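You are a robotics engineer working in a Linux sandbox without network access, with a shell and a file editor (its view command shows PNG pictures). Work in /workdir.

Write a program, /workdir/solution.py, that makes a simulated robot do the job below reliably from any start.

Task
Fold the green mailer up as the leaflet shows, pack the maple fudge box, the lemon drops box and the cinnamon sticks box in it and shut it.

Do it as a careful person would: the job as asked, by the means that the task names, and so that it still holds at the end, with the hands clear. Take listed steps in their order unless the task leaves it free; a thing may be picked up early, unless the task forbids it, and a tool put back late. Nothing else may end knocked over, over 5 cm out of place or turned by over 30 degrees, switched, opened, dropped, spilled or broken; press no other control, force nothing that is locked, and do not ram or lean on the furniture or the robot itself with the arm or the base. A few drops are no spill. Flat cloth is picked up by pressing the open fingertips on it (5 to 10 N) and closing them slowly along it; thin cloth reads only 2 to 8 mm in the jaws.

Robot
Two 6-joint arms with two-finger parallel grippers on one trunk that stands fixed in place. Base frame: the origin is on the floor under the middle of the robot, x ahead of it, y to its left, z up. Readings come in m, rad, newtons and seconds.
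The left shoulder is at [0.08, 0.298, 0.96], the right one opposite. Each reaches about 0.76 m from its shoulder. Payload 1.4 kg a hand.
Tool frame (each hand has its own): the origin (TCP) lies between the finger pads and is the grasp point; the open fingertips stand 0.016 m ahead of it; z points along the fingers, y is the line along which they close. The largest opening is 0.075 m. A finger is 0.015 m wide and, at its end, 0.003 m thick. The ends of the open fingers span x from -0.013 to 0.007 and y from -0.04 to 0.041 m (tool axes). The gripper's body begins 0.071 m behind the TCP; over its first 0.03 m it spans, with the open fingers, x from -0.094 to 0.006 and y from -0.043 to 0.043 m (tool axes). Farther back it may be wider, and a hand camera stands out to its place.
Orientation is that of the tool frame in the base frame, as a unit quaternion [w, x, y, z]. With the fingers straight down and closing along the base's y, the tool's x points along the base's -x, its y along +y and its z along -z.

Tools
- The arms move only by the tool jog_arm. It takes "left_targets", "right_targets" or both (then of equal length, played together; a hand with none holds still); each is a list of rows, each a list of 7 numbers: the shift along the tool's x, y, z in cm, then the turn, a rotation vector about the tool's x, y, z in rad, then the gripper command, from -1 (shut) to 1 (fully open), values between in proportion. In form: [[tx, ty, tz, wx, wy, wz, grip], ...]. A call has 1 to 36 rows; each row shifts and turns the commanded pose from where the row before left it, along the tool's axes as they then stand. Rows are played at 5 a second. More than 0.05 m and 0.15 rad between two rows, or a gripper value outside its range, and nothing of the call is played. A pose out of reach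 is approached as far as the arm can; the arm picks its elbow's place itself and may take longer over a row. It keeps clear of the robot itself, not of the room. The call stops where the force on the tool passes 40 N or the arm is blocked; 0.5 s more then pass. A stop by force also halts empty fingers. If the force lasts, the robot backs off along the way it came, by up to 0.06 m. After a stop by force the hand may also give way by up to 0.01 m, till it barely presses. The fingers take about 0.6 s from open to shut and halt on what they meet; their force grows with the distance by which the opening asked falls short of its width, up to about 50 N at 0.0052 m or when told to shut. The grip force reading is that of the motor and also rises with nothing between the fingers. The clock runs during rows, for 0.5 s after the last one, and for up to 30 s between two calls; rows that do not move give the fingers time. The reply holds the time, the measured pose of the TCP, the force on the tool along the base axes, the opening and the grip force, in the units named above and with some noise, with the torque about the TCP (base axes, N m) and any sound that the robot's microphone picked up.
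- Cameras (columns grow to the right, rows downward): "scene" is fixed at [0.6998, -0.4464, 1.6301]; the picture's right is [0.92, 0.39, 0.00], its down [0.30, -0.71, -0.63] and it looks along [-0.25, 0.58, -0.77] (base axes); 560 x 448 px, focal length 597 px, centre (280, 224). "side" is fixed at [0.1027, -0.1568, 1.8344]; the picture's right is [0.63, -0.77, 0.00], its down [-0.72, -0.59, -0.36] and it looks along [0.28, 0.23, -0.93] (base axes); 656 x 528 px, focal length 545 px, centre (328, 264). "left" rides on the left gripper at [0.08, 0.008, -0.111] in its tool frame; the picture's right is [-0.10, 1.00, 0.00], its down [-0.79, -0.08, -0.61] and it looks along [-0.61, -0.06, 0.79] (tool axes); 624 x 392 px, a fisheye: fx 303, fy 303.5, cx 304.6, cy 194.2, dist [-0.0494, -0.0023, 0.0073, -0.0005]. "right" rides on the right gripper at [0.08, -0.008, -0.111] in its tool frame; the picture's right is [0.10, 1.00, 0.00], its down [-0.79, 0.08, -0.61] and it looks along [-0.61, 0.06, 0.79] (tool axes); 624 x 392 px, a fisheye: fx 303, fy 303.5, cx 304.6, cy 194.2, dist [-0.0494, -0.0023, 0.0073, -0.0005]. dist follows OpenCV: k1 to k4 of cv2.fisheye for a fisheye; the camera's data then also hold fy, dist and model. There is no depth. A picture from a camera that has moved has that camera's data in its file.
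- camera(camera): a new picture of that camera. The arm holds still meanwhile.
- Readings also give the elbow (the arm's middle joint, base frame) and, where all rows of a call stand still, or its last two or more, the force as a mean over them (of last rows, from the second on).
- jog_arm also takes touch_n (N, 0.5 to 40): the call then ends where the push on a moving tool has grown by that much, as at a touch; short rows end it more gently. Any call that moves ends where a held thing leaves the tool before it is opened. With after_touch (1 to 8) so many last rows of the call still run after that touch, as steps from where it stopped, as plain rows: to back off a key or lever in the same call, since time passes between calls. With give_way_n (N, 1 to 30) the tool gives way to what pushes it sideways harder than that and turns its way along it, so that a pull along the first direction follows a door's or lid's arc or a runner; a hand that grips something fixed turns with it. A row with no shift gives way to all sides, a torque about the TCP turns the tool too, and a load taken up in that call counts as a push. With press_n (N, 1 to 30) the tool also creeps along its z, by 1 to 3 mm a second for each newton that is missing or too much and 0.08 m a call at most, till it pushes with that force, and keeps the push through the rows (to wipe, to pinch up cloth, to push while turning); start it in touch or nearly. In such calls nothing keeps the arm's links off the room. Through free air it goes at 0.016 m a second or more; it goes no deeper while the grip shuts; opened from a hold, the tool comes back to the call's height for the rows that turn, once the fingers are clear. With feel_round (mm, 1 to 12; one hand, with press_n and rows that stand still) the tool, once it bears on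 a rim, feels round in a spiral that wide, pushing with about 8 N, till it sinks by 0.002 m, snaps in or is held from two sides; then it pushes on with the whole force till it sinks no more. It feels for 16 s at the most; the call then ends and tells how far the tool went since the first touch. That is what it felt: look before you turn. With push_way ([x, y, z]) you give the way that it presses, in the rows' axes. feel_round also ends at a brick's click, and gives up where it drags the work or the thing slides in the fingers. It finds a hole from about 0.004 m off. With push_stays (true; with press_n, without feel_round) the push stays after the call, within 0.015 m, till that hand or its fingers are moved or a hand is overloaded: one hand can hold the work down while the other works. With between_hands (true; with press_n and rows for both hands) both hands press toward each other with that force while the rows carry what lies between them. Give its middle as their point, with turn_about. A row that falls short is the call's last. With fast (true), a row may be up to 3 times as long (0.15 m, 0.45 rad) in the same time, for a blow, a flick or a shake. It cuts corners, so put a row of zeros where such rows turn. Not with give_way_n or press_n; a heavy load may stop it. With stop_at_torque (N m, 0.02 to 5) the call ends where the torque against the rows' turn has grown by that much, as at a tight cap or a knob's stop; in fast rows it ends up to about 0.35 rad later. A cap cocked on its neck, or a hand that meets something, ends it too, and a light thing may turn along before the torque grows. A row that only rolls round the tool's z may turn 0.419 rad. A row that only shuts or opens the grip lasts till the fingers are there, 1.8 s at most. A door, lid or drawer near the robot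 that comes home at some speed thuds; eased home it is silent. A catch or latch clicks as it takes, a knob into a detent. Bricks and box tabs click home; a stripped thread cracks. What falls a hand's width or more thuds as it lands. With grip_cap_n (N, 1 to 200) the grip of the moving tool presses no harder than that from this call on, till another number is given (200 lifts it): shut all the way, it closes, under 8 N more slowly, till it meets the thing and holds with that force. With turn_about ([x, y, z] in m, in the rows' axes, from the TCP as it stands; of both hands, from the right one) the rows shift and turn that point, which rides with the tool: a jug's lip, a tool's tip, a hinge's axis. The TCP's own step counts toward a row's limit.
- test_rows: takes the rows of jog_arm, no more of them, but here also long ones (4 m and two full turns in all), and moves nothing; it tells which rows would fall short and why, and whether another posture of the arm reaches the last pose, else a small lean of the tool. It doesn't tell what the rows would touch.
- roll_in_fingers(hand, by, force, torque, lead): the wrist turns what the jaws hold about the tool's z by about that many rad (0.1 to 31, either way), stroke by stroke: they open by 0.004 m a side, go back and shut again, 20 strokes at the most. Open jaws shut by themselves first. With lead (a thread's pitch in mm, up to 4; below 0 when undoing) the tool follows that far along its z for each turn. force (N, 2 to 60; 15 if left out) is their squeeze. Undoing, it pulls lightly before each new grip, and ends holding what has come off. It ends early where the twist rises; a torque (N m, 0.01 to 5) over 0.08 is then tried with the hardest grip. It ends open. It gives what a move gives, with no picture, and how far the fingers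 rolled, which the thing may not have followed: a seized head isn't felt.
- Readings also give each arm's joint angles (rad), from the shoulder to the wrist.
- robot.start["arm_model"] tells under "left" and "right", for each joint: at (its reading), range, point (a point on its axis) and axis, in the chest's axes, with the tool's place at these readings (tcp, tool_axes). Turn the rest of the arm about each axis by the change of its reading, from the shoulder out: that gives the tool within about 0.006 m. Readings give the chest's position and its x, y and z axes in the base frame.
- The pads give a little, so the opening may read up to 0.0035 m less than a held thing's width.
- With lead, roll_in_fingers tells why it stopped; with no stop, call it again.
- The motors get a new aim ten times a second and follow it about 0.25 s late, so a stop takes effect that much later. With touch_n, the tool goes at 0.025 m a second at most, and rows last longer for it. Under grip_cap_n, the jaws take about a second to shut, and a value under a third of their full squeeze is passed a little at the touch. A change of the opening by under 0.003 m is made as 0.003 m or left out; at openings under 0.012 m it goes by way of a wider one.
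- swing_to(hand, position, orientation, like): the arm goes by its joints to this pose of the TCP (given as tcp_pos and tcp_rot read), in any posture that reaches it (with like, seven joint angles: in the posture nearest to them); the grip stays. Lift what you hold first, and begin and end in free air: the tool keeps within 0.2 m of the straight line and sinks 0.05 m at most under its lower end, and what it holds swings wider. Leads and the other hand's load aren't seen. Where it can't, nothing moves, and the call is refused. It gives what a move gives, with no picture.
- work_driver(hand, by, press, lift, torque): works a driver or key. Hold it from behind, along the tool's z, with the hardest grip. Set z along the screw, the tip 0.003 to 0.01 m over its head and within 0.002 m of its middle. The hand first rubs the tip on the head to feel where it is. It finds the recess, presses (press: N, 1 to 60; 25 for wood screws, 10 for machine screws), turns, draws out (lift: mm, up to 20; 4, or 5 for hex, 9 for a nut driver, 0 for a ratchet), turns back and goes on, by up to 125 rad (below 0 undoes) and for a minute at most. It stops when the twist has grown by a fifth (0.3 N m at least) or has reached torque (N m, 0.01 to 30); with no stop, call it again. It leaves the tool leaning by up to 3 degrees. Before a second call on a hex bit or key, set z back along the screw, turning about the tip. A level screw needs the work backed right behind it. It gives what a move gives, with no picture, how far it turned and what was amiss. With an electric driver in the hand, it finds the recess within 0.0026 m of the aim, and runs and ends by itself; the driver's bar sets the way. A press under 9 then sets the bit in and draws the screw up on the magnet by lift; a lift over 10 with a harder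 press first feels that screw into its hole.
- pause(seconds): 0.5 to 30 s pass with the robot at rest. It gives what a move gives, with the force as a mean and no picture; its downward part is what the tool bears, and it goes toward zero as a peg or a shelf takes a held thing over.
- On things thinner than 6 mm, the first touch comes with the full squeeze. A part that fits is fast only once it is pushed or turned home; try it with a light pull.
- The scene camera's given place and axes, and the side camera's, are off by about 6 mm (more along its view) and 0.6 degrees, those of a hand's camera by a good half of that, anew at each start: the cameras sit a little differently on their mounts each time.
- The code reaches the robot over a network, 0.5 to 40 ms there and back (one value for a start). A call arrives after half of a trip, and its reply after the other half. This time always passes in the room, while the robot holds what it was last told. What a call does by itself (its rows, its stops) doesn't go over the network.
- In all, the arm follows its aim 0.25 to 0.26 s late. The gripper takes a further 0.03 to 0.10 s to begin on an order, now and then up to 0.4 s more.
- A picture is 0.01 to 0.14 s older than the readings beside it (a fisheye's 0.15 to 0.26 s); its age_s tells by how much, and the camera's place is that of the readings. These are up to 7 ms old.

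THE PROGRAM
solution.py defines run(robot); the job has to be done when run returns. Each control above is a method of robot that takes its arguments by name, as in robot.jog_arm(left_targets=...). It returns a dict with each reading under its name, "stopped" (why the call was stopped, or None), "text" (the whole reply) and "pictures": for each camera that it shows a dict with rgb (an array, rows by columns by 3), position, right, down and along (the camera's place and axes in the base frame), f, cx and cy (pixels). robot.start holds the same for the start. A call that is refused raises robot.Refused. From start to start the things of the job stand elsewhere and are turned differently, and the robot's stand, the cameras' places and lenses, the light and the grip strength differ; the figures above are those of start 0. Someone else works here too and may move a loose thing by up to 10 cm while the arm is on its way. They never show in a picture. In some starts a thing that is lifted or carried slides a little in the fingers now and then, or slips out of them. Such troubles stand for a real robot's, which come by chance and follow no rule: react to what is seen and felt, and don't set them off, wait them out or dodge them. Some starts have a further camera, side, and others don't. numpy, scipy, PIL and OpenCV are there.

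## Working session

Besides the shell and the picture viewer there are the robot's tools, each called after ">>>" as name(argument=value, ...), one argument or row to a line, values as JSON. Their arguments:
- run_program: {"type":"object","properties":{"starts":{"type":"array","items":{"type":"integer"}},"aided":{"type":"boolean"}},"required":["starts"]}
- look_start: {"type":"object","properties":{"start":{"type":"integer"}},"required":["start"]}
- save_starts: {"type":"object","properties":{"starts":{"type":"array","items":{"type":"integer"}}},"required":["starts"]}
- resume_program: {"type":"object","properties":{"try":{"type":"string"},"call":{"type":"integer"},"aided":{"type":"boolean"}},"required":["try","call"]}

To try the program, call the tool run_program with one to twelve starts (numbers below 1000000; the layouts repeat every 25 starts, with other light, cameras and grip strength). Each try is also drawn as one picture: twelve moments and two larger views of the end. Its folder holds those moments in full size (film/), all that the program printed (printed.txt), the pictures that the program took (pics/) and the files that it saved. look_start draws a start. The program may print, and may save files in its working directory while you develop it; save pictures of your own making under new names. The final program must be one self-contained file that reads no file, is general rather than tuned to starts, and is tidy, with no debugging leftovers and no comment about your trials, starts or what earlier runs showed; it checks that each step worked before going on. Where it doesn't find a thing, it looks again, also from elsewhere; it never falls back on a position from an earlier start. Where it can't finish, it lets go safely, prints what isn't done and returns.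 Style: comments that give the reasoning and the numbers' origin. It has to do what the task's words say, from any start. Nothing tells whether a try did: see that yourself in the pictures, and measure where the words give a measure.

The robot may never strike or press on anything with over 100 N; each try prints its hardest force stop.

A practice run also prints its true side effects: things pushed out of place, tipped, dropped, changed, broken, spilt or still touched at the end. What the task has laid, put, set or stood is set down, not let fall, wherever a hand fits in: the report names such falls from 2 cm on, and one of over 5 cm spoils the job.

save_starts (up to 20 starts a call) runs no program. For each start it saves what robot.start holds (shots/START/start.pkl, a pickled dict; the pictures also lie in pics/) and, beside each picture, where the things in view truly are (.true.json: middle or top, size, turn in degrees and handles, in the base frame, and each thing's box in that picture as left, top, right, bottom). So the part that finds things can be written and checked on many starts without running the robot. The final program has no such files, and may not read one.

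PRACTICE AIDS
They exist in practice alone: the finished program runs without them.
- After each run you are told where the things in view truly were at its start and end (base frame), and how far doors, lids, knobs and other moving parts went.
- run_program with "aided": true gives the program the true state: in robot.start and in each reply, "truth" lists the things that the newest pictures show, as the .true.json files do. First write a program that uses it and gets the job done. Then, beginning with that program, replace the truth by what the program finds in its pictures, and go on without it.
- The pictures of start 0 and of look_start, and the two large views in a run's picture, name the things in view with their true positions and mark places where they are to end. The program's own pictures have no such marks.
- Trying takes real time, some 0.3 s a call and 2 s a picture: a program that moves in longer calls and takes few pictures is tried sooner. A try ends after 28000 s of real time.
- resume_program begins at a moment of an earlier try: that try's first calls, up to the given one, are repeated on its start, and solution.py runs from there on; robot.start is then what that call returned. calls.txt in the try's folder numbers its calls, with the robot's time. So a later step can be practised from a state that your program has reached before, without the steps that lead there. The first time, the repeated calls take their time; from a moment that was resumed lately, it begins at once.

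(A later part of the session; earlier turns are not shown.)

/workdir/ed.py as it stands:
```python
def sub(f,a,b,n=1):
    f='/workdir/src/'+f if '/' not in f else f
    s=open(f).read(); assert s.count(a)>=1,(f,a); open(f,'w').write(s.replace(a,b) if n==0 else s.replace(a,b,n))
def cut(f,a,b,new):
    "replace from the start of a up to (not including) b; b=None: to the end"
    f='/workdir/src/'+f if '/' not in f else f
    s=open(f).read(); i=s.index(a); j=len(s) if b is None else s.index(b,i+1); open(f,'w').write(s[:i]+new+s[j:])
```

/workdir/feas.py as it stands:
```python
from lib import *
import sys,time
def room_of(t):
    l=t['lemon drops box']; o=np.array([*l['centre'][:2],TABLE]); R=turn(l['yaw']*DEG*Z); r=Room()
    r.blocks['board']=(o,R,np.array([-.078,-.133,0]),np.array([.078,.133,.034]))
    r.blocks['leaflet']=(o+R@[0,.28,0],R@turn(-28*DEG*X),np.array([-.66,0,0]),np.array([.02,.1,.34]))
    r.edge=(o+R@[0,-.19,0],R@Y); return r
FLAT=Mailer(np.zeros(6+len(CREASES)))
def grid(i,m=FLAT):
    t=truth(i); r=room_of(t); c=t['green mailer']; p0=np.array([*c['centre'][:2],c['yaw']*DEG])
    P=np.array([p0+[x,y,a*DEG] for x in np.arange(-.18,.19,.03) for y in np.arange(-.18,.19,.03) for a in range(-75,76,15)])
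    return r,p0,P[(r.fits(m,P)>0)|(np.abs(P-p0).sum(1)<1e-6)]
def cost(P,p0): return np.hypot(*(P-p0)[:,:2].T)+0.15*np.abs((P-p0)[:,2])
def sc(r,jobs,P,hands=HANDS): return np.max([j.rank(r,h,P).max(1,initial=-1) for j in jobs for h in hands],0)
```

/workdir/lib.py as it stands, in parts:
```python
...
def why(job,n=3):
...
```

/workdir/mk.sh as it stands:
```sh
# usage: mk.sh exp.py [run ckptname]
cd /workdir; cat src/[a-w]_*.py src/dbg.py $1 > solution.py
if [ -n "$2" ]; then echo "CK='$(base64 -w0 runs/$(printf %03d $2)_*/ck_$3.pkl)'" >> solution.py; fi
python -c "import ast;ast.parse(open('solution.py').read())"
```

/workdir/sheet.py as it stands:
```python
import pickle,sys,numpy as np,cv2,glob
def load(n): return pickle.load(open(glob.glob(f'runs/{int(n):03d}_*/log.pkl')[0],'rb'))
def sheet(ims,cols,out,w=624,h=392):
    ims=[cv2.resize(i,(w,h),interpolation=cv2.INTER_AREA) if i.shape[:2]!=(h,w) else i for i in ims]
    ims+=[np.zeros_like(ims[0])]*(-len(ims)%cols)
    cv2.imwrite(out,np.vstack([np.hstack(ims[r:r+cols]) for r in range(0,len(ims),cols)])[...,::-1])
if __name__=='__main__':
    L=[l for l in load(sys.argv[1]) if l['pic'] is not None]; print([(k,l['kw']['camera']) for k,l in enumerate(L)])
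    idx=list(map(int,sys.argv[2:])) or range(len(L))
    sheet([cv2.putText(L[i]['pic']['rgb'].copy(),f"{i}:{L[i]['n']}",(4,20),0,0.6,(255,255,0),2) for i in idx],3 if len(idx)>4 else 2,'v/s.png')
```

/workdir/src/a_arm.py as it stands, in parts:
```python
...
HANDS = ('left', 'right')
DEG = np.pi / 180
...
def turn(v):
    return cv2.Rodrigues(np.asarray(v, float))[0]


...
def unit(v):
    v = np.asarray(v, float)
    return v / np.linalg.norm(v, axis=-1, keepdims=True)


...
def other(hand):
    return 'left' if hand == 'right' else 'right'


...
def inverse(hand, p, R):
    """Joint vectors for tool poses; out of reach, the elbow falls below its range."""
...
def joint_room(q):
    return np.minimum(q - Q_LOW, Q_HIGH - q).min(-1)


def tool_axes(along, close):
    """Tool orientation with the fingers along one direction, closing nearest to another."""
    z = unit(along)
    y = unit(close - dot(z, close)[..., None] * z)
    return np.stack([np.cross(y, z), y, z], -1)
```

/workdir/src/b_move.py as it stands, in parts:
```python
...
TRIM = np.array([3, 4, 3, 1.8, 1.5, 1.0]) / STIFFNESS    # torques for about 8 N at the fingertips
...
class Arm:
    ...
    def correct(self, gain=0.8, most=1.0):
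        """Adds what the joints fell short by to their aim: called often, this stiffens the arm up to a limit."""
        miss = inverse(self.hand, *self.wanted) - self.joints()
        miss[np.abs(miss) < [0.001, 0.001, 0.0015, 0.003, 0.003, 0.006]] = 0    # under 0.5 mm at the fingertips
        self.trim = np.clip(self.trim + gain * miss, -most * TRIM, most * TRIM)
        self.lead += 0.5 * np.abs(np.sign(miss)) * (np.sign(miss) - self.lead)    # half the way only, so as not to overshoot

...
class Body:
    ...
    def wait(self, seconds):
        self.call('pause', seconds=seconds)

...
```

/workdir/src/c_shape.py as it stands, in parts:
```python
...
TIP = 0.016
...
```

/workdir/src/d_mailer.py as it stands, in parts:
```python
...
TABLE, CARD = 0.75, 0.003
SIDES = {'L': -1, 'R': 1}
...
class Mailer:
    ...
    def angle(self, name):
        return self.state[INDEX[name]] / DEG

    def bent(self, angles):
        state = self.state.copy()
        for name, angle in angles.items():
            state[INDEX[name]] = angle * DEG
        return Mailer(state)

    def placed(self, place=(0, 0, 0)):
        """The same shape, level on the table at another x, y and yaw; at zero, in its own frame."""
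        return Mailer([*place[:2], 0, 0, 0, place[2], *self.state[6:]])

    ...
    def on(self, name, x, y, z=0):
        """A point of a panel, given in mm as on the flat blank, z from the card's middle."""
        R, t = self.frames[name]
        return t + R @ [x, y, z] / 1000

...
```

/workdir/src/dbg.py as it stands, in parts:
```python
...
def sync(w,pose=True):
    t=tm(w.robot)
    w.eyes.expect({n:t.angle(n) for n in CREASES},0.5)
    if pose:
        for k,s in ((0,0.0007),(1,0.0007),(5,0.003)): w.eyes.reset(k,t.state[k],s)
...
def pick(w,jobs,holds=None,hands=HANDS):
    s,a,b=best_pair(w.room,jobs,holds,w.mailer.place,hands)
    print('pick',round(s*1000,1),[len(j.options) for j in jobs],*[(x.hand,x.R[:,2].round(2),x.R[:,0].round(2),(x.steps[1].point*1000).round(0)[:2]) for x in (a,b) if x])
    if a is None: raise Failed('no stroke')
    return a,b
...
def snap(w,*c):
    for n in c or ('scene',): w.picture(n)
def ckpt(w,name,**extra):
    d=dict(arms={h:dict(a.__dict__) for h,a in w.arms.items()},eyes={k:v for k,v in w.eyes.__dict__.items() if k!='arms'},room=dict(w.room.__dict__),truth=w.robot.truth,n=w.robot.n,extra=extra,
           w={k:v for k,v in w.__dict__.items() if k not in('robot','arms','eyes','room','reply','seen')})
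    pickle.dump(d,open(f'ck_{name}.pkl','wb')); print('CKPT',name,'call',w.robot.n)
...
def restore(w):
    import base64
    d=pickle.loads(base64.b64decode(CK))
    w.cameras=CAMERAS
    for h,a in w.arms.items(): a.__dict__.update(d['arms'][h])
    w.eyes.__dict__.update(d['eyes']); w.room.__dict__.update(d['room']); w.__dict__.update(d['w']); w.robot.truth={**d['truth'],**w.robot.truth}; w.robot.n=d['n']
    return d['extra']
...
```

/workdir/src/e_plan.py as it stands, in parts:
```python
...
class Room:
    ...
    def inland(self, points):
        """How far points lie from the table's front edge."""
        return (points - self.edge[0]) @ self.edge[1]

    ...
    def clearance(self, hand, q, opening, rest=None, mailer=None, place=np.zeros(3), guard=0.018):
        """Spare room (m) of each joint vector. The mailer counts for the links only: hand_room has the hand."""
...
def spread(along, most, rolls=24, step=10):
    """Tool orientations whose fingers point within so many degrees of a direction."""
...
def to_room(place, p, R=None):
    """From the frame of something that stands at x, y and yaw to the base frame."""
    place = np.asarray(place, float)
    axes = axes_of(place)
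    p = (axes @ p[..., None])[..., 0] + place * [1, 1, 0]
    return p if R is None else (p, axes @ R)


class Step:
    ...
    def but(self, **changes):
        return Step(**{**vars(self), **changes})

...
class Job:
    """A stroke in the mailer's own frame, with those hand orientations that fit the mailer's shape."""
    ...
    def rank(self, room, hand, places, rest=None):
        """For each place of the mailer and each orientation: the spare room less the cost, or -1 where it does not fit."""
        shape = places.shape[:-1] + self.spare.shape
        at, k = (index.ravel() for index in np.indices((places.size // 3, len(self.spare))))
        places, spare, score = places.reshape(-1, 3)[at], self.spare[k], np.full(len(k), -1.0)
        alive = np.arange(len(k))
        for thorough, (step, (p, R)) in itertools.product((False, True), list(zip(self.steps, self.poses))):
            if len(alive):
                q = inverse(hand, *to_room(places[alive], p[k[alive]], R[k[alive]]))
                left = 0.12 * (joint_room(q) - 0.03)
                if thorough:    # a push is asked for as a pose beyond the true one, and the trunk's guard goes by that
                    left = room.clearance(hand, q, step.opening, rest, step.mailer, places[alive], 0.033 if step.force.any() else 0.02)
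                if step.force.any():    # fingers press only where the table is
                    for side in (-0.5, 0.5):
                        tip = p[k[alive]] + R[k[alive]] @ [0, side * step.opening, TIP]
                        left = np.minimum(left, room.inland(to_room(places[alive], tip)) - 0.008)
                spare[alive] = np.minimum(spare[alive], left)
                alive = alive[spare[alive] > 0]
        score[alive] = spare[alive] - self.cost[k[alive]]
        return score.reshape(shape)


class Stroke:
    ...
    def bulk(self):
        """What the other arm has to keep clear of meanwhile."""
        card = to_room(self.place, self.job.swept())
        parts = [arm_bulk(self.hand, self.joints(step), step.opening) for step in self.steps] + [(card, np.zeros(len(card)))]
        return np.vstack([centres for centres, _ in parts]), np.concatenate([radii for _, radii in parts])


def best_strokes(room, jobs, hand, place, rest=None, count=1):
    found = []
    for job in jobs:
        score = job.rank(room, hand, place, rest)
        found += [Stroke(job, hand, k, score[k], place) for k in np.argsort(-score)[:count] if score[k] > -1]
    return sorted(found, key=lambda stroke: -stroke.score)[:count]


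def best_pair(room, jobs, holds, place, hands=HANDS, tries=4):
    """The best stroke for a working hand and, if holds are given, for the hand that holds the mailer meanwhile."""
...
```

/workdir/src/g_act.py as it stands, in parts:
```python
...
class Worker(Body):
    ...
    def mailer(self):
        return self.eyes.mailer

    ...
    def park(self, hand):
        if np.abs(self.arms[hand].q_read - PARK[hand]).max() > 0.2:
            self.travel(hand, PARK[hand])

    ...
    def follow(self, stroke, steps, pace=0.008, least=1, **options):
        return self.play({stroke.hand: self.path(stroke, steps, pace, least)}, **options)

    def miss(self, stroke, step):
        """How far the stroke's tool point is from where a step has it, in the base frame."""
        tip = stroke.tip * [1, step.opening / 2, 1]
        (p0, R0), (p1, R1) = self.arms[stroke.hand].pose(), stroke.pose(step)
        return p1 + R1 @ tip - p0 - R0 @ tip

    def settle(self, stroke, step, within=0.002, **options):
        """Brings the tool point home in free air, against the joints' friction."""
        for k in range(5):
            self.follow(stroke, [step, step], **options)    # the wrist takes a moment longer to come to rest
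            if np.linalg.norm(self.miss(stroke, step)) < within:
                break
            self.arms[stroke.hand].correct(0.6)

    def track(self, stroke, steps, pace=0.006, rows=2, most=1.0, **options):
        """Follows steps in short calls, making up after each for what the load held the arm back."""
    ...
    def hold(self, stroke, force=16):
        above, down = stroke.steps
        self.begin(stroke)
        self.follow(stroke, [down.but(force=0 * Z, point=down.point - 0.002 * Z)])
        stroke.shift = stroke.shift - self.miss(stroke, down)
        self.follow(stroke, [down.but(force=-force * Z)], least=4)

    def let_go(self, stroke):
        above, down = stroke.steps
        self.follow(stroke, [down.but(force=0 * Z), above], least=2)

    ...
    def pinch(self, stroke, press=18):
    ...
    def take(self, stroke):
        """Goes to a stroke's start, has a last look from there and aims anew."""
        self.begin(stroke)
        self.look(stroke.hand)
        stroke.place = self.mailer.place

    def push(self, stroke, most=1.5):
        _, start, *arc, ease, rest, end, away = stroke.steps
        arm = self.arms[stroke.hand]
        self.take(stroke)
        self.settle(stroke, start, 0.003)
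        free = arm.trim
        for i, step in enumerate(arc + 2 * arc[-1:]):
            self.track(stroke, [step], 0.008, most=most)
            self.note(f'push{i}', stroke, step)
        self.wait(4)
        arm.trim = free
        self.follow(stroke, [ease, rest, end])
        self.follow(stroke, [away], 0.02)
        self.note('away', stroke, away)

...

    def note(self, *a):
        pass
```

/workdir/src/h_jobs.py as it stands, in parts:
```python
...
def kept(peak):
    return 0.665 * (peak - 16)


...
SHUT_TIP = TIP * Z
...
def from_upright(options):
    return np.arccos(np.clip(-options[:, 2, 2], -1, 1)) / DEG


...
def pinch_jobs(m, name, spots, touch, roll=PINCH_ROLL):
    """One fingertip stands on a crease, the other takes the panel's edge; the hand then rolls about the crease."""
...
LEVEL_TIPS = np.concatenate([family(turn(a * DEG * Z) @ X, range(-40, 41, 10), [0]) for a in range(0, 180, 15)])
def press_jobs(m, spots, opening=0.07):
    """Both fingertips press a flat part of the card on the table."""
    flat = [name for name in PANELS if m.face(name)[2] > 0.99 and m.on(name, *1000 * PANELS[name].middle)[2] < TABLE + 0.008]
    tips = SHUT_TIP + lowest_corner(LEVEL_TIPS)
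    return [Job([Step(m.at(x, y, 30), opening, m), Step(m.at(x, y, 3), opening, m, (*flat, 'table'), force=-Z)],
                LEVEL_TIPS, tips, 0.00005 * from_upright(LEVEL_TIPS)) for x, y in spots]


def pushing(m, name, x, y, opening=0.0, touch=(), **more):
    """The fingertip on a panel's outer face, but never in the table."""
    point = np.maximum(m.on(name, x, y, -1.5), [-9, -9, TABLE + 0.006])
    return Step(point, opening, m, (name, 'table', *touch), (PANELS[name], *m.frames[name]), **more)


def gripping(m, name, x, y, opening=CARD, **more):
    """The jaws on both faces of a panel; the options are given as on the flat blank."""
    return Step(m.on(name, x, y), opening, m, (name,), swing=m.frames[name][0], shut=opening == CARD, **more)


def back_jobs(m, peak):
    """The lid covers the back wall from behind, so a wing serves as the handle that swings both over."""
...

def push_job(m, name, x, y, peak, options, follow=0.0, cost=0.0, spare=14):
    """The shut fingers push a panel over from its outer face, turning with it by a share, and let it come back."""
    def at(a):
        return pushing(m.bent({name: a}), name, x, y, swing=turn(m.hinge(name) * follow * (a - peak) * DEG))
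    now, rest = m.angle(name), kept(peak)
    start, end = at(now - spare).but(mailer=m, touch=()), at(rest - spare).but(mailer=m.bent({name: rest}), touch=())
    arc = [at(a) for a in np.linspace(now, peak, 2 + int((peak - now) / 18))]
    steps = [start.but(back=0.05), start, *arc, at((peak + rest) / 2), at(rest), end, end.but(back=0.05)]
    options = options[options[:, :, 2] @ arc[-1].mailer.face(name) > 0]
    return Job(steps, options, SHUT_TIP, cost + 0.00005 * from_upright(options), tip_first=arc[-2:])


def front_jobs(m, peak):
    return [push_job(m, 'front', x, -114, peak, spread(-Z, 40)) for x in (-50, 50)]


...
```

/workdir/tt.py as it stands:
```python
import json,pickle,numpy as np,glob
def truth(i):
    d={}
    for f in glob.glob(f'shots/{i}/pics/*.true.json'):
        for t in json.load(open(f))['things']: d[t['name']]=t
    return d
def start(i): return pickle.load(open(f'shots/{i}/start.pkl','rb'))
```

```bash
cd /workdir
python - <<'E'
from ed import *
sub('b_move.py',"""        self.trim = np.clip(self.trim + gain * miss, -most * TRIM, most * TRIM)""","""        limit = TRIM * [most, most, most, 1, 1, 1]    # a wrist that is asked for more counts as blocked
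        self.trim = np.clip(self.trim + gain * miss, -limit, limit)""")
sub('h_jobs.py',"def push_job",'''def lid_jobs(m, peak):
    """From above, the grip on a wing can bear down hard enough to fold the back wall nearly flat."""
    jobs, now = [], m.angle('back')
    for (side, s), slope in itertools.product(SIDES.items(), (88, 100)):
        wing = 'wing ' + side

        def at(a, lid, opening=CARD):
            return gripping(m.bent({'back': a, 'lid': lid, wing: 0}), wing, s * 108, 208, opening)
        start, end = at(now, m.angle('lid'), 0.07).but(mailer=m), at(kept(peak), -14, 0.07)
        arc = [at(a, np.interp(a, [now, 100], [now + m.angle('lid'), slope]) - a) for a in np.linspace(now, peak, 7)]
        after = m.bent({'back': kept(peak), 'lid': -kept(peak - slope)})
        steps = [start.but(back=0.04, touch=()), start, *arc, at((peak + kept(peak)) / 2, -35), at(kept(peak), -14), end,
                 end.but(point=end.point + s * 0.04 * X, back=0.02, mailer=after)]
        options = np.array([tool_axes(turn(s * a * DEG * Z) @ (-s * X), way * Z) for a in range(55, 81, 5) for way in (1, -1)])
        jobs.append(Job(steps, options, 0 * Z, 0.01 * np.abs(options[:, 0, 2])))
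    return jobs


def push_job''')
cut('g_act.py',"    def push(","    def note",'''    def bear(self, stroke, arc, most):
        """Follows an arc under load and holds its end for as long as a crease takes to set."""
        for i, step in enumerate(arc):
            self.track(stroke, [step], 0.008, most=most)
            self.note(f'arc{i}', stroke, step)
        for k in range(8):
            self.track(stroke, [step], most=most)
            self.wait(0.5)
            if k >= 3 and np.linalg.norm(self.miss(stroke, step)) < 0.004:
                break
        self.note(f'peak{k}', stroke, step)
        self.wait(2)

    def push(self, stroke, most=1.5):
        _, start, *arc, ease, rest, end, away = stroke.steps
        arm = self.arms[stroke.hand]
        self.take(stroke)
        self.settle(stroke, start, 0.003)
        free = arm.trim
        self.bear(stroke, arc, most)
        arm.trim = free
        self.follow(stroke, [ease, rest, end])
        self.follow(stroke, [away], 0.02)
        self.note('away', stroke, away)

    def swing(self, stroke, most=1.0):
        _, start, grip, *arc, ease, rest, opened, away = stroke.steps
        arm = self.arms[stroke.hand]
        self.take(stroke)
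        self.settle(stroke, start, 0.003)
        free = arm.trim
        self.follow(stroke, [grip], least=5)
        self.note('grip', stroke, grip)
        self.bear(stroke, arc, most)
        arm.trim = free
        self.follow(stroke, [ease, rest])
        self.follow(stroke, [opened, away], least=4)
        self.note('away', stroke, away)

''')
sub('h_jobs.py',"spread(-Z, 40))","spread(-Z, 30, 12, 15))")
E
cat > t1.py <<'E'
from feas import *
r=room_of(truth(8)); P=np.array([.352,.187,-89*DEG])
def show(J):
    print([len(j.options) for j in J],[[j.rank(r,h,P).max(initial=-1).round(4).item() for h in HANDS] for j in J])
m=FLAT.bent({'front':74})
for sd,s in SIDES.items(): show(pinch_jobs(m,'inner '+sd,[(s*170.5,0)],('inner '+sd,'top '+sd,'outer '+sd,'table')))
m=m.bent({'inner L':20,'inner R':20})
BT=('back ear L','back ear R','wing L','wing R','outer L','outer R','table','back')
show(pinch_jobs(m,'back',[(-108,55),(108,55)],BT))
m=m.bent({'back':19}); H=press_jobs(m,[(-140,0),(140,0)]); show(H)
J=back_jobs(m,120); show(J); s,a,b=best_pair(r,J,H,P); print(s)
m=m.bent({'back':69,'lid':-3}); J=lid_jobs(m,156); show(J); s,a,b=best_pair(r,J,press_jobs(m,[(-140,0),(140,0)]),P); print(s,a and (a.hand,a.R[:,2],a.R[:,0])); why(J[2],2)
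E
python t1.py
```

```text
[3] [[0.012, -1.0]]
[3] [[-1.0, -1.0]]
[6, 6] [[0.0088, -1.0], [0.0088, -1.0]]
[82, 82] [[0.012, -1.0], [0.0119, 0.012]]
[11, 12, 11, 12] [[-1.0, -1.0], [-1.0, -1.0], [-1.0, -1.0], [-1.0, 0.0105]]
-1
[6, 6, 6, 6] [[-1.0, -1.0], [-1.0, -1.0], [-1.0, -1.0], [-1.0, -1.0]]
-1 None
best per step [35 32 14 14 14 14 14 14 14 14 14 32 23]
 z [-0.26 -0.97 0] x [-0.97 0.26 0] [35 14 14 14 14 14 14 14 14 14 14 14 22]
    {'wing R': 0} table 124 185
 z [-0.34 -0.94 0] x [-0.94 0.34 0] [35 20 12 12 12 12 12 12 12 12 12 20 23]
    {'wing R': 0} table 134 180
```

```bash
cd /workdir; cat >> lib.py <<'E'
def reach(job,r,hand,P,n=2,rest=None):
    "per step: joint room (rad) and clearance (mm) of the best options"
    Q=np.array([inverse(hand,*to_room(P,p,R)) for p,R in job.poses]); J=joint_room(Q)
    C=np.array([r.clearance(hand,q,s.opening,rest,s.mailer,P) for q,s in zip(Q,job.steps)])
    for k in np.argsort(-C.min(0))[:n]:
        i=C[:,k].argmin(); print(hand,'z',job.options[k][:,2].round(2),'x',job.options[k][:,0].round(2),(C[:,k]*1000).round(0),'q',Q[i,k].round(2))
E
cat > t1.py <<'E'
from feas import *
r=room_of(truth(8)); P=np.array([.352,.187,-89*DEG])
m=FLAT.bent({'front':74,'inner L':20,'inner R':20,'back':69,'lid':-3}); J=lid_jobs(m,156)
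for j in J[:2]: reach(j,r,'left',P)
for j in J[2:]: reach(j,r,'right',P); reach(j,r,'left',P,1)
E
python t1.py
```

```text
left z [0.17 -0.98 0] x [0.98 0.17 0] [-72 -38 -38 10 45 54 60 67 75 62 22 22 8] q [0.16 1.23 0.24 2.11 -0.12 1.44]
left z [0.26 -0.97 0] x [0.97 0.26 0] [-73 -37 -37 9 44 53 59 66 74 62 21 21 6] q [0.19 1.25 0.24 2.11 -0.19 1.41]
left z [0.17 -0.98 0] x [0.98 0.17 0] [-72 -38 -38 27 76 82 83 84 80 62 22 22 8] q [0.16 1.23 0.24 2.11 -0.12 1.44]
left z [0.26 -0.97 0] x [0.97 0.26 0] [-73 -37 -37 27 75 84 89 90 82 62 21 21 6] q [0.19 1.25 0.24 2.11 -0.19 1.41]
right z [-0.42 -0.91 0] x [-0.91 0.42 0] [-33 -23 -23 -21 -28 -31 -34 -36 -38 -34 -24 -24 -11] q [0.74 0.55 1.76 0.56 0.35 -2.35]
right z [-0.5 -0.87 0] x [-0.87 0.5 0] [-27 -16 -16 -22 -28 -31 -34 -37 -39 -34 -25 -25 -11] q [0.72 0.53 1.84 0.44 0.41 -2.35]
left z [-0.17 -0.98 0] x [-0.98 0.17 0] [-68 -62 -62 -52 3 15 23 31 39 26 -42 -42 -51] q [-0.54 1.28 0.24 2.07 -0.07 -1.06]
right z [-0.57 -0.82 0] x [-0.82 0.57 0] [-20 -18 -18 -26 -30 -33 -35 -38 -40 -35 -27 -27 -12] q [0.77 0.42 2.12 0.05 0.33 -2.36]
right z [-0.5 -0.87 0] x [-0.87 0.5 0] [-27 -16 -16 -24 -30 -33 -36 -38 -40 -34 -25 -25 -11] q [0.79 0.42 2.06 0.17 0.25 -2.36]
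left z [-0.17 -0.98 0] x [-0.98 0.17 0] [-68 -62 -62 -33 37 47 53 59 66 26 -42 -42 -51] q [-0.54 1.28 0.24 2.07 -0.07 -1.06]
```

```bash
cd /workdir; python - <<'E'
from ed import *
sub('e_plan.py',"""                    for side in (-0.5, 0.5):
                        tip = p[k[alive]] + R[k[alive]] @ [0, side * step.opening, TIP]
                        left = np.minimum(left, room.inland(to_room(places[alive], tip)) - 0.008)
""","""                    for side in (-0.5, 0.5):
                        tip = step.point + side * step.opening * R[k[alive], :, 1] * (self.tips[k[alive], 1:2] == 0)
                        left = np.minimum(left, room.inland(to_room(places[alive], tip)) - 0.008)
""")
cut('h_jobs.py',"def lid_jobs","def push_job",'''def lid_jobs(m, peak, slope=92):
    """From above, the grip on a wing can bear down hard enough to fold the back wall nearly flat.

    That push also pins the blank to the table, so it needs no other hand.
    """
    jobs, now, rest = [], m.angle('back'), kept(peak)
    for side, s in SIDES.items():
        wing = 'wing ' + side

        def at(a, opening=CARD, force=0):
            return gripping(m.bent({'back': a, 'lid': slope - a, wing: 0}), wing, s * 104, 210, opening, force=-force * unit([s * 0.15, 0, 1]))
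        start = at(now, 0.07).but(point=m.on(wing, s * 104, 210), mailer=m)
        arc = [at(a, force=np.interp(a, [now, now + 15, 125, peak], [0, 9, 9, 14])) for a in np.linspace(now, peak, 8)]
        after = m.bent({'back': rest, 'lid': -kept(peak - slope)})
        end = at(rest, 0.07).but(point=at(rest).point + 0.012 * Y, mailer=after)
        steps = [start.but(back=0.04, touch=()), start, start.but(opening=CARD, shut=True), *arc, at((peak + rest) / 2, force=6), at(rest), end,
                 end.but(point=end.point + s * 0.03 * X, back=0.03, touch=())]
        options = np.array([tool_axes(turn(s * a * DEG * Z) @ (-s * X), way * Z) for a in range(55, 81, 5) for way in (1, -1)])
        jobs.append(Job(steps, options, 0 * Z, 0.01 * np.abs(options[:, 0, 2])))
    return jobs


''')
sub('h_jobs.py',"return Job(steps, options, SHUT_TIP, cost","return Job(steps, options, SHUT_TIP, cost")
E
cat > t1.py <<'E'
from feas import *
r=room_of(truth(8)); P=np.array([.352,.187,-89*DEG])
def show(J):
    print([len(j.options) for j in J],[[j.rank(r,h,P).max(initial=-1).round(4).item() for h in HANDS] for j in J])
def pair(J,H):
    s,a,b=best_pair(r,J,H,P); print('pair',round(s,4),*[(x.hand,x.R[:,2].round(2),x.R[:,0].round(2)) for x in (a,b) if x])
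m=FLAT.bent({'front':74})
for sd,s in SIDES.items(): J=pinch_jobs(m,'inner '+sd,[(s*170.5,0)],('inner '+sd,'top '+sd,'outer '+sd,'table')); show(J)
reach(J[0],r,'left',P);reach(J[0],r,'right',P)
m=m.bent({'inner L':20,'inner R':20,'back':19}); H=press_jobs(m,[(-40,-30),(40,-30)],0.0); show(H)
J=back_jobs(m,120); show(J); pair(J,H)
m=m.bent({'back':69,'lid':-3}); J=lid_jobs(m,156); show(J); pair(J,None); why(J[0],2)
m=m.bent({'back':90,'lid':-30}); H=press_jobs(m,[(-158,0),(158,0)]); show(H); pair(front_jobs(m,160),H)
E
python t1.py
```

```text
[3] [[0.012, -1.0]]
[3] [[0.012, -1.0]]
left z [-0.04 0.14 -0.99] x [-0.01 -0.99 -0.14] [76 68 70 54 73] q [-0.49 0.63 2.17 -0.27 -0.61 0.77]
left z [-0.04 0 -1] x [0 -1 0] [57 55 77 53 86] q [-0.47 0.69 2.02 -0.04 -0.71 0.67]
right z [-0.04 0.14 -0.99] x [-0.01 -0.99 -0.14] [77 68 32 -57 -65] q [0.96 1.51 0.24 2.05 -0.57 -1.08]
right z [-0.04 0 -1] x [0 -1 0] [74 55 11 -63 -71] q [0.93 1.52 0.24 2.09 -0.47 -1.09]
[95, 95] [[0.012, 0.007], [0.012, 0.0115]]
[11, 12, 11, 12] [[-1.0, -1.0], [-1.0, -1.0], [-1.0, -1.0], [-1.0, 0.0105]]
pair -1
[6, 6] [[0.0085, -1.0], [-1.0, -1.0]]
pair 0.0085 ('left', array([0.17, -0.98, 0]), array([0.98, 0.17, 0]))
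best per step [25 23 10 11 11 11 11 11 11 11 11 11 11 11 21]
 z [0.17 -0.98 0] x [0.98 0.17 0] [23 19 10 11 11 11 11 11 11 11 11 11 11 11 19]
    {'wing L': -4} table 126 195
 z [0.26 -0.97 0] x [0.97 0.26 0] [23 21 10 10 10 10 10 10 10 10 10 10 10 11 21]
    {'wing L': 0} table 137 197
[23, 23] [[0.0083, -1.0], [0.0023, 0.0005]]
pair -1
```

```bash
cd /workdir; cat > t1.py <<'E'
from feas import *
r=room_of(truth(8)); P=np.array([.352,.187,-89*DEG])
def scan(m,J,hand,spots,ops=(0.0,0.07)):
    for S in best_strokes(r,J,hand,P,None,1):
        b=S.bulk(); print(hand,S.score,S.R[:,2].round(2),S.R[:,0].round(2),S.steps[1].point)
        for sp in spots:
            out=[]
            for o in ops:
                h=best_strokes(r,press_jobs(m,[sp],o),other(hand),P,b); out.append((round(h[0].score*1000,1),h[0].R[:,2].round(2).tolist(),h[0].R[:,0].round(2).tolist()) if h else None)
            print('  ',sp,*out)
m=FLAT.bent({'front':74,'inner L':20,'inner R':20,'back':19})
for pk in (120,105): scan(m,back_jobs(m,pk),'right',[(-40,-40),(-70,-40),(-130,-40),(-160,-40),(-160,0)])
m=m.bent({'back':90,'lid':-30}); J=front_jobs(m,160)
scan(m,J[:1],'left',[(158,0),(158,30),(140,35),(163,20)])
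scan(m,J[1:],'right',[(-158,0),(-158,30),(-140,35),(-163,20)])
E
python t1.py
```

```text
right 0.0105 [-0.98 -0.17 0] [0.17 -0.98 0] [0.1213 0.1766 0.8219]
   (-40, -40) None None
   (-70, -40) None None
   (-130, -40) None None
   (-160, -40) (np.float64(2.0), [0.34, -0.0, -0.94], [0.94, -0.0, 0.34]) (np.float64(2.0), [0.34, -0.0, -0.94], [0.94, -0.0, 0.34])
   (-160, 0) None None
right 0.0105 [-0.98 -0.17 0] [0.17 -0.98 0] [0.1213 0.1766 0.8219]
   (-40, -40) None None
   (-70, -40) None None
   (-130, -40) (np.float64(6.9), [0.17, 0.04, -0.98], [0.95, 0.25, 0.17]) (np.float64(0.8), [0.34, -0.0, -0.94], [0.94, -0.0, 0.34])
   (-160, -40) (np.float64(6.6), [0.17, -0.0, -0.98], [0.98, -0.0, 0.17]) (np.float64(8.5), [0.33, -0.09, -0.94], [0.91, -0.24, 0.34])
   (-160, 0) (np.float64(2.3), [0.34, -0.0, -0.94], [0.94, -0.0, 0.34]) None
left 0.010307666536382262 [0.09 0.24 -0.97] [-0.98 -0.13 -0.13] [-0.05 -0.0866 0.8005]
   (158, 0) None None
   (158, 30) (np.float64(5.5), [-0.56, 0.32, -0.77], [0.66, -0.38, -0.64]) None
   (140, 35) (np.float64(0.1), [-0.43, -0.25, -0.87], [-0.75, -0.43, 0.5]) None
   (163, 20) (np.float64(4.2), [-0.17, -0.04, -0.98], [-0.95, -0.25, 0.17]) None
right 0.009857042312193606 [-0.16 0.2 -0.97] [0.91 -0.34 -0.22] [0.05 -0.0866 0.8005]
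   (-158, 0) None None
   (-158, 30) (np.float64(8.3), [0.17, -0.0, -0.98], [0.98, -0.0, 0.17]) None
   (-140, 35) (np.float64(3.1), [0.34, -0.0, -0.94], [0.94, -0.0, 0.34]) None
   (-163, 20) (np.float64(4.6), [0.17, -0.0, -0.98], [0.98, -0.0, 0.17]) None
```

```bash
cd /workdir; python - <<'E'
from ed import *
sub('e_plan.py',"[(card, np.zeros(len(card)))]","[(card, np.full(len(card), -0.012))]")
sub('h_jobs.py',"for x in (-50, 50)]","for x in (-68, 68)]")
sub('h_jobs.py',"LEVEL_TIPS, tips, 0.00005 * from_upright(LEVEL_TIPS)) for","LEVEL_TIPS, tips, 0.00005 * from_upright(LEVEL_TIPS) + 0.004 * (opening == 0)) for")
sub('h_jobs.py',"def pushing(",'''def hold_jobs(m, sides=(-1, 1)):
    return (press_jobs(m, [(s * 157, y) for s in sides for y in (-18, 18)])
            + press_jobs(m, [(s * 157, y) for s in sides for y in (-38, 0, 38)], 0.0))


def pushing(''')
E
cat > src/e23.py <<'E'
BT=('back ear L','back ear R','wing L','wing R','outer L','outer R','table','back')
def main(w):
    restore(w); sync(w)
    for sd,s in SIDES.items():
        m=w.mailer.placed(); S,_=pick(w,pinch_jobs(m,'inner '+sd,[(s*170.5,0)],('inner '+sd,'top '+sd,'outer '+sd,'table'))); w.pinch(S); sync(w)
    m=w.mailer.placed(); S,_=pick(w,pinch_jobs(m,'back',[(-108,55),(108,55)],BT)); w.pinch(S); sync(w); ckpt(w,'pinched'); m=w.mailer.placed()
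    S,H=pick(w,back_jobs(m,124),hold_jobs(m))
    w.park(H.hand); w.park(S.hand); w.hold(H); w.swing(S); sync(w); w.let_go(H); snap(w); ckpt(w,'swung'); m=w.mailer.placed()
    S,_=pick(w,lid_jobs(m,156)); w.swing(S,2); sync(w); snap(w); ckpt(w,'back'); m=w.mailer.placed()
    S,H=pick(w,front_jobs(m,160),hold_jobs(m)); w.park(H.hand); w.park(S.hand); w.hold(H); w.push(S,3); sync(w); w.let_go(H); snap(w); ckpt(w,'front')
E
sh mk.sh src/e23.py 32 front
```

```text
(no output)
```

>>> resume_program(
  try="032_start8",
  call=79,
  aided=true,
)

```text
start 8: the program ran to its end; ended at 388 s after 168 calls; force stops 0; side effects: none; picture: runs/039_start8/film.png
truly, at the start (base frame, m): green mailer middle [0.401, 0.186, 0.751], turned -44.0 degrees; maple fudge box middle [0.581, -0.098, 0.774], turned -45.0 degrees; green mailer inside top [0.404, 0.189, 0.753], turned -44.0 degrees; lemon drops box middle [0.643, -0.035, 0.774], turned -45.0 degrees; cinnamon sticks box middle [0.706, 0.027, 0.774], turned -45.0 degrees; green mailer left outer wall middle [0.308, 0.275, 0.751], turned to -0.0 degrees (shut 90.0, open 0.0); green mailer left front ear middle [0.255, 0.2, 0.751], turned to -0.0 degrees (shut 90.0, open 0.0); green mailer left wall top middle [0.279, 0.302, 0.751], turned to 0.0 degrees (shut 90.0, open 0.0); green mailer left inner wall middle [0.252, 0.328, 0.751], turned to 0.0 degrees (shut 90.0, open 0.0); green mailer left back ear middle [0.38, 0.331, 0.751], turned to 0.0 degrees (shut 90.0, open 0.0); green mailer front wall middle [0.338, 0.12, 0.751], turned to 0.0 degrees (shut 90.0, open 0.0); green mailer back wall middle [0.465, 0.253, 0.751], turned to -0.0 degrees (shut 90.0, open 0.0); green mailer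 right front ear middle [0.422, 0.041, 0.751], turned to -0.0 degrees (shut 90.0, open 0.0); green mailer left lid wing middle [0.448, 0.393, 0.751], turned to 0.0 degrees (shut 90.0, open 0.0); green mailer right outer wall middle [0.495, 0.097, 0.751], turned to -0.0 degrees (shut 90.0, open 0.0); green mailer lid middle [0.527, 0.318, 0.751], turned to -0.0 degrees (shut 90.0, open 0.0)
truly, at the end (base frame, m): green mailer middle [0.316, 0.186, 0.752], turned -89.0 degrees; maple fudge box middle [0.581, -0.098, 0.774], turned -45.0 degrees; green mailer inside top [0.32, 0.186, 0.753], turned -89.0 degrees; lemon drops box middle [0.643, -0.035, 0.774], turned -45.0 degrees; cinnamon sticks box middle [0.706, 0.027, 0.774], turned -45.0 degrees; green mailer left back ear middle [0.39, 0.303, 0.78], turned to 0.7 degrees (shut 90.0, open 0.0); green mailer left wall top middle [0.313, 0.354, 0.752], turned to 1.1 degrees (shut 90.0, open 0.0); green mailer left outer wall middle [0.314, 0.315, 0.752], turned to -0.0 degrees (shut 90.0, open 0.0); green mailer left inner wall middle [0.313, 0.39, 0.766], turned to 22.3 degrees (shut 90.0, open 0.0); green mailer right front ear middle [0.248, 0.077, 0.787], turned to -42.1 degrees (shut 90.0, open 0.0); green mailer left lid wing middle [0.413, 0.296, 0.864], turned to 1.1 degrees (shut 90.0, open 0.0); green mailer left front ear middle [0.245, 0.294, 0.787], turned to -42.1 degrees (shut 90.0, open 0.0); green mailer front wall middle [0.263, 0.186, 0.786], turned to 96.3 degrees (shut 90.0, open 0.0); green mailer back wall middle [0.393, 0.188, 0.781], turned to 54.8 degrees (shut 90.0, open 0.0); green mailer right outer wall middle [0.318, 0.057, 0.752], turned to 0.2 degrees (shut 90.0, open 0.0); green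 mailer lid middle [0.415, 0.188, 0.864], turned to 33.7 degrees (shut 90.0, open 0.0)
truly, parts that move: green mailer left outer wall turns from 90 (shut) to 0 (open) degrees: -0 at the start, -2.1 to 2.3 on the way, -0 at the end; green mailer left front ear turns from 90 (shut) to 0 (open) degrees: -0 at the start, -76 to -0 on the way, -42.1 at the end; green mailer left wall top turns from 90 (shut) to 0 (open) degrees: 0 at the start, -0.9 to 4.9 on the way, 1.1 at the end; green mailer left inner wall turns from 90 (shut) to 0 (open) degrees: 0 at the start, 0 to 47.2 on the way, 22.3 at the end; green mailer left back ear turns from 90 (shut) to 0 (open) degrees: 0 at the start, -0.2 to 0.8 on the way, 0.7 at the end; green mailer front wall turns from 90 (shut) to 0 (open) degrees: 0 at the start, 0 to 162.1 on the way, 96.3 at the end; green mailer back wall turns from 90 (shut) to 0 (open) degrees: -0 at the start, -0 to 65.7 on the way, 54.8 at the end; green mailer right front ear turns from 90 (shut) to 0 (open) degrees: -0 at the start, -76 to -0 on the way, -42.1 at the end
 F [4 4 6] back~71 lid=7 wingR=-8 TILT2 moved [5 -18 -5] 
140 arc6: off [4 -3 7] w 2.2 F [7 1 4] Ft [-7 -1 -1] back~88 lid=5 outerL=0 wingR=-20 moved [5 -18 -5] 
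142 arc7: off [-2 -11 12] rot [-2 1 3] w 2.2 F [4 1 8] Ft [-3 5 -7] back~112 lid=-10 wingR=-27 moved [5 -18 -5] 
158 peak7: off [1 -4 9] w 2.4 F [6 -4 20] Ft [-2 0 -11] back~106 lid=-3 outerL=-2 moved [5 -18 -5] 
161 away: off [-2 3 -3] w 70.2 F [-3 4 -4] back~59 lid=1 outerL=-0 wingR=-6 moved [3 -9 -2] 
CKPT swung call 163
pick 7.4 [6, 6] ('left', array([0.17, -0.98, 0]), array([0.98, 0.17, 0]), array([-104, 135]))
168 grip: off [2 -2 -1] w 2.2 F [-2 1 4] back=51 lid=49 wingL=-2 outerL=2 topL~1 TILT11 moved [6 24 2] 
171 arc0: off [1 11 5] rot [3 0 0] w 2.2 F [0 7 4] Ft [1 -11 -5] back=64 lid=31 moved [5 20 2] 
173 arc1: off [0 1 -7] w 2.2 F [-2 6 6] Ft [1 -11 -2] back=58 lid=34 moved [6 -13 3] 
175 arc2: off [-1 -11 -11] rot [-3 0 0] w 2.2 F [0 7 1] Ft [1 -9 4] lid=32 wingL=-12 outerL=0 moved [18 -32 11] 
177 arc3: off [-1 -4 -4] w 2.2 F [0 6 0] Ft [0 -9 6] back=64 lid=27 wingL=-9 moved [11 -39 7] 
179 arc4: off [-1 1 0] w 2.2 F [-1 5 2] Ft [0 -9 6] back=66 moved [11 -47 8] 
181 arc5: off [-1 8 8] rot [3 0 0] w 2.2 F [0 5 6] Ft [0 -6 3] front~72 lid=30 wingL=-1 moved [1 -64 0] 
183 arc6: off [0 16 6] rot [5 0 0] w 2.2 F [1 3 6] Ft [-3 -3 2] front~78 back=51 lid=51 wingL=1 TILT6 moved [-2 -84 -2] 
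185 arc7: off [0 -9 -7] rot [-3 0 0] w 2.2 F [-1 3 4] Ft [-2 -8 6] front~103 lid=70 wingL=-9 outerL=2 TILT31 moved [18 -121 8] 
201 peak7: off [0 -3 -2] w 2.2 F [2 -7 2] Ft [-2 -6 10] front=72 lid=67 wingL=-6 TILT30 moved [13 -120 5] 
204 away: off [0 3 0] w 69.7 F [3 -5 -2] back=55 lid=34 wingL=1 outerL=0 moved [-1 -45 -1] 
CKPT back call 205
pick 2.4 [140, 141] ('right', array([-0.16, 0.2, -0.97]), array([0.13, -0.97, -0.22]), array([68, -88])) ('left', array([0.17, 0, -0.98]), array([0.98, 0, 0.17]), array([-157, 38]))
216 arc0: off [2 -4 0] F [8 -4 0] Ft [-4 2 1] front=77 
218 arc1: off [3 -5 0] F [6 -4 0] front=92 
220 arc2: off [5 -6 -3] F [8 -5 -1] Ft [-5 3 0] front=107 
222 arc3: off [-7 -2 3] F [8 -6 1] front=123 moved [1 3 1] 
224 arc4: off [-6 -4 5] F [8 -6 4] Ft [-5 6 -1] front=136 feL=-2 moved [1 4 1] 
226 arc5: off [-4 -10 15] F [10 -9 12] Ft [-5 8 -8] front=142 feL=-10 feR=-10 moved [1 4 1] 
242 peak7: off [-3 11 -2] rot [3 1 -1] F [0 -6 7] Ft [0 6 -12] front=162 feL=-76 feR=-76 moved [3 10 4] 
245 away: off [-2 0 1] F [0 2 -3] front=96 feL=-42 feR=-42 moved [4 12 4] 
CKPT front call 247
```

```bash
cd /workdir; head -36 runs/039_start8/printed.txt; python - <<'E'
from sheet import *
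L=[l for l in load(39) if l['pic'] is not None]; print([(k,l['n'],l['kw']['camera']) for k,l in enumerate(L)])
E
```

```text
pick 12.0 [3] ('left', array([0.04, 0, -1]), array([0, -1, 0]), array([-170, 0]))
85 touch: off [0 0 2] w 74.8 F [-2 -1 7] Ft [1 -3 0] front=74 
87 shut: off [-1 0 0] w 67.5 F [-1 2 20] Ft [1 -3 0]  
89 rolled: off [1 1 0] w 65.1 F [-2 -2 10] Ft [-1 -3 0] topL=4 innerL=47 
91 away: off [-1 1 1] w 75.1 F [-1 0 -4] Ft [-2 -3 0] topL=-1 innerL=22 
pick 12.0 [3] ('left', array([-0.04, 0, -1]), array([0, -1, 0]), array([170, 0]))
97 touch: off [2 -1 2] w 75.1 F [0 -1 6]  
99 shut: off [2 -1 -1] w 68.6 F [-4 -3 22]  
101 rolled: off [-1 0 1] w 65.6 F [0 0 11] topR=6 innerR=46 
103 away: off [3 2 -2] w 75.1 F [3 4 -2] topR=-1 innerR=22 
pick 8.8 [6, 6] ('left', array([0.14, -0.04, -0.99]), array([-0.99, -0.01, -0.14]), array([108, 55]))
111 touch: off [0 -1 2] w 74.8 F [-1 -1 5] Ft [-4 -6 0]  
113 shut: off [-1 1 -1] w 68.3 F [1 0 22] Ft [-4 -6 0]  moved [0 3 0] 
115 rolled: off [0 0 -3] w 63.2 F [0 0 13] Ft [-3 -2 1] back=45 beR=15 moved [-1 2 -1] 
117 away: off [0 3 0] w 75.1 F [3 4 -3] Ft [-3 -2 0] back=17 beR=3 TILT17 moved [-2 6 -1] 
CKPT pinched call 117
pick -0.1 [10, 12, 10, 12] ('right', array([-1, 0, 0]), array([0, -1, 0]), array([121, 179])) ('left', array([0.33, -0.09, -0.94]), array([0.91, -0.24, 0.34]), array([-157, -38]))
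126 grip: off [-2 -2 -1] w 2.2 F [6 -11 3] back=15 topL=1 wingR=36 
128 arc0: off [-4 2 1] w 2.2 F [-3 7 -2] back=22 outerL=2 wingR=33 TILT2 moved [1 -3 0] 
130 arc1: off [-1 4 2] w 2.2 F [-5 7 -3] back=28 lid=2 TILT4 moved [2 -7 -1] 
132 arc2: off [1 8 2] w 2.2 F [-4 8 -3] Ft [5 -5 1] back=34 lid=4 wingR=26 TILT4 moved [3 -11 -2] 
134 arc3: off [4 8 2] w 2.2 F [-2 3 1] Ft [4 -5 0] back=43 lid=7 topL=3 wingR=14 TILT5 moved [4 -15 -3] 
136 arc4: off [4 5 3] rot [3 0 -1] w 2.2 F [0 2 4] back=56 lid=10 wingR=3 TILT4 moved [5 -18 -4] 
138 arc5: off [3 2 5] w 2.2 F [4 4 6] back~71 lid=7 wingR=-8 TILT2 moved [5 -18 -5] 
140 arc6: off [4 -3 7] w 2.2 F [7 1 4] Ft [-7 -1 -1] back~88 lid=5 outerL=0 wingR=-20 moved [5 -18 -5] 
142 arc7: off [-2 -11 12] rot [-2 1 3] w 2.2 F [4 1 8] Ft [-3 5 -7] back~112 lid=-10 wingR=-27 moved [5 -18 -5] 
158 peak7: off [1 -4 9] w 2.4 F [6 -4 20] Ft [-2 0 -11] back~106 lid=-3 outerL=-2 moved [5 -18 -5] 
161 away: off [-2 3 -3] w 70.2 F [-3 4 -4] back~59 lid=1 outerL=-0 wingR=-6 moved [3 -9 -2] 
CKPT swung call 163
pick 7.4 [6, 6] ('left', array([0.17, -0.98, 0]), array([0.98, 0.17, 0]), array([-104, 135]))
168 grip: off [2 -2 -1] w 2.2 F [-2 1 4] back=51 lid=49 wingL=-2 outerL=2 topL~1 TILT11 moved [6 24 2] 
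171 arc0: off [1 11 5] rot [3 0 0] w 2.2 F [0 7 4] Ft [1 -11 -5] back=64 lid=31 moved [5 20 2] 
173 arc1: off [0 1 -7] w 2.2 F [-2 6 6] Ft [1 -11 -2] back=58 lid=34 moved [6 -13 3] 
175 arc2: off [-1 -11 -11] rot [-3 0 0] w 2.2 F [0 7 1] Ft [1 -9 4] lid=32 wingL=-12 outerL=0 moved [18 -32 11] 
177 arc3: off [-1 -4 -4] w 2.2 F [0 6 0] Ft [0 -9 6] back=64 lid=27 wingL=-9 moved [11 -39 7] 
179 arc4: off [-1 1 0] w 2.2 F [-1 5 2] Ft [0 -9 6] back=66 moved [11 -47 8] 
[(0, 82, 'left'), (1, 94, 'left'), (2, 106, 'left'), (3, 124, 'right'), (4, 163, 'scene'), (5, 166, 'left'), (6, 205, 'scene'), (7, 213, 'right'), (8, 247, 'scene')]
```

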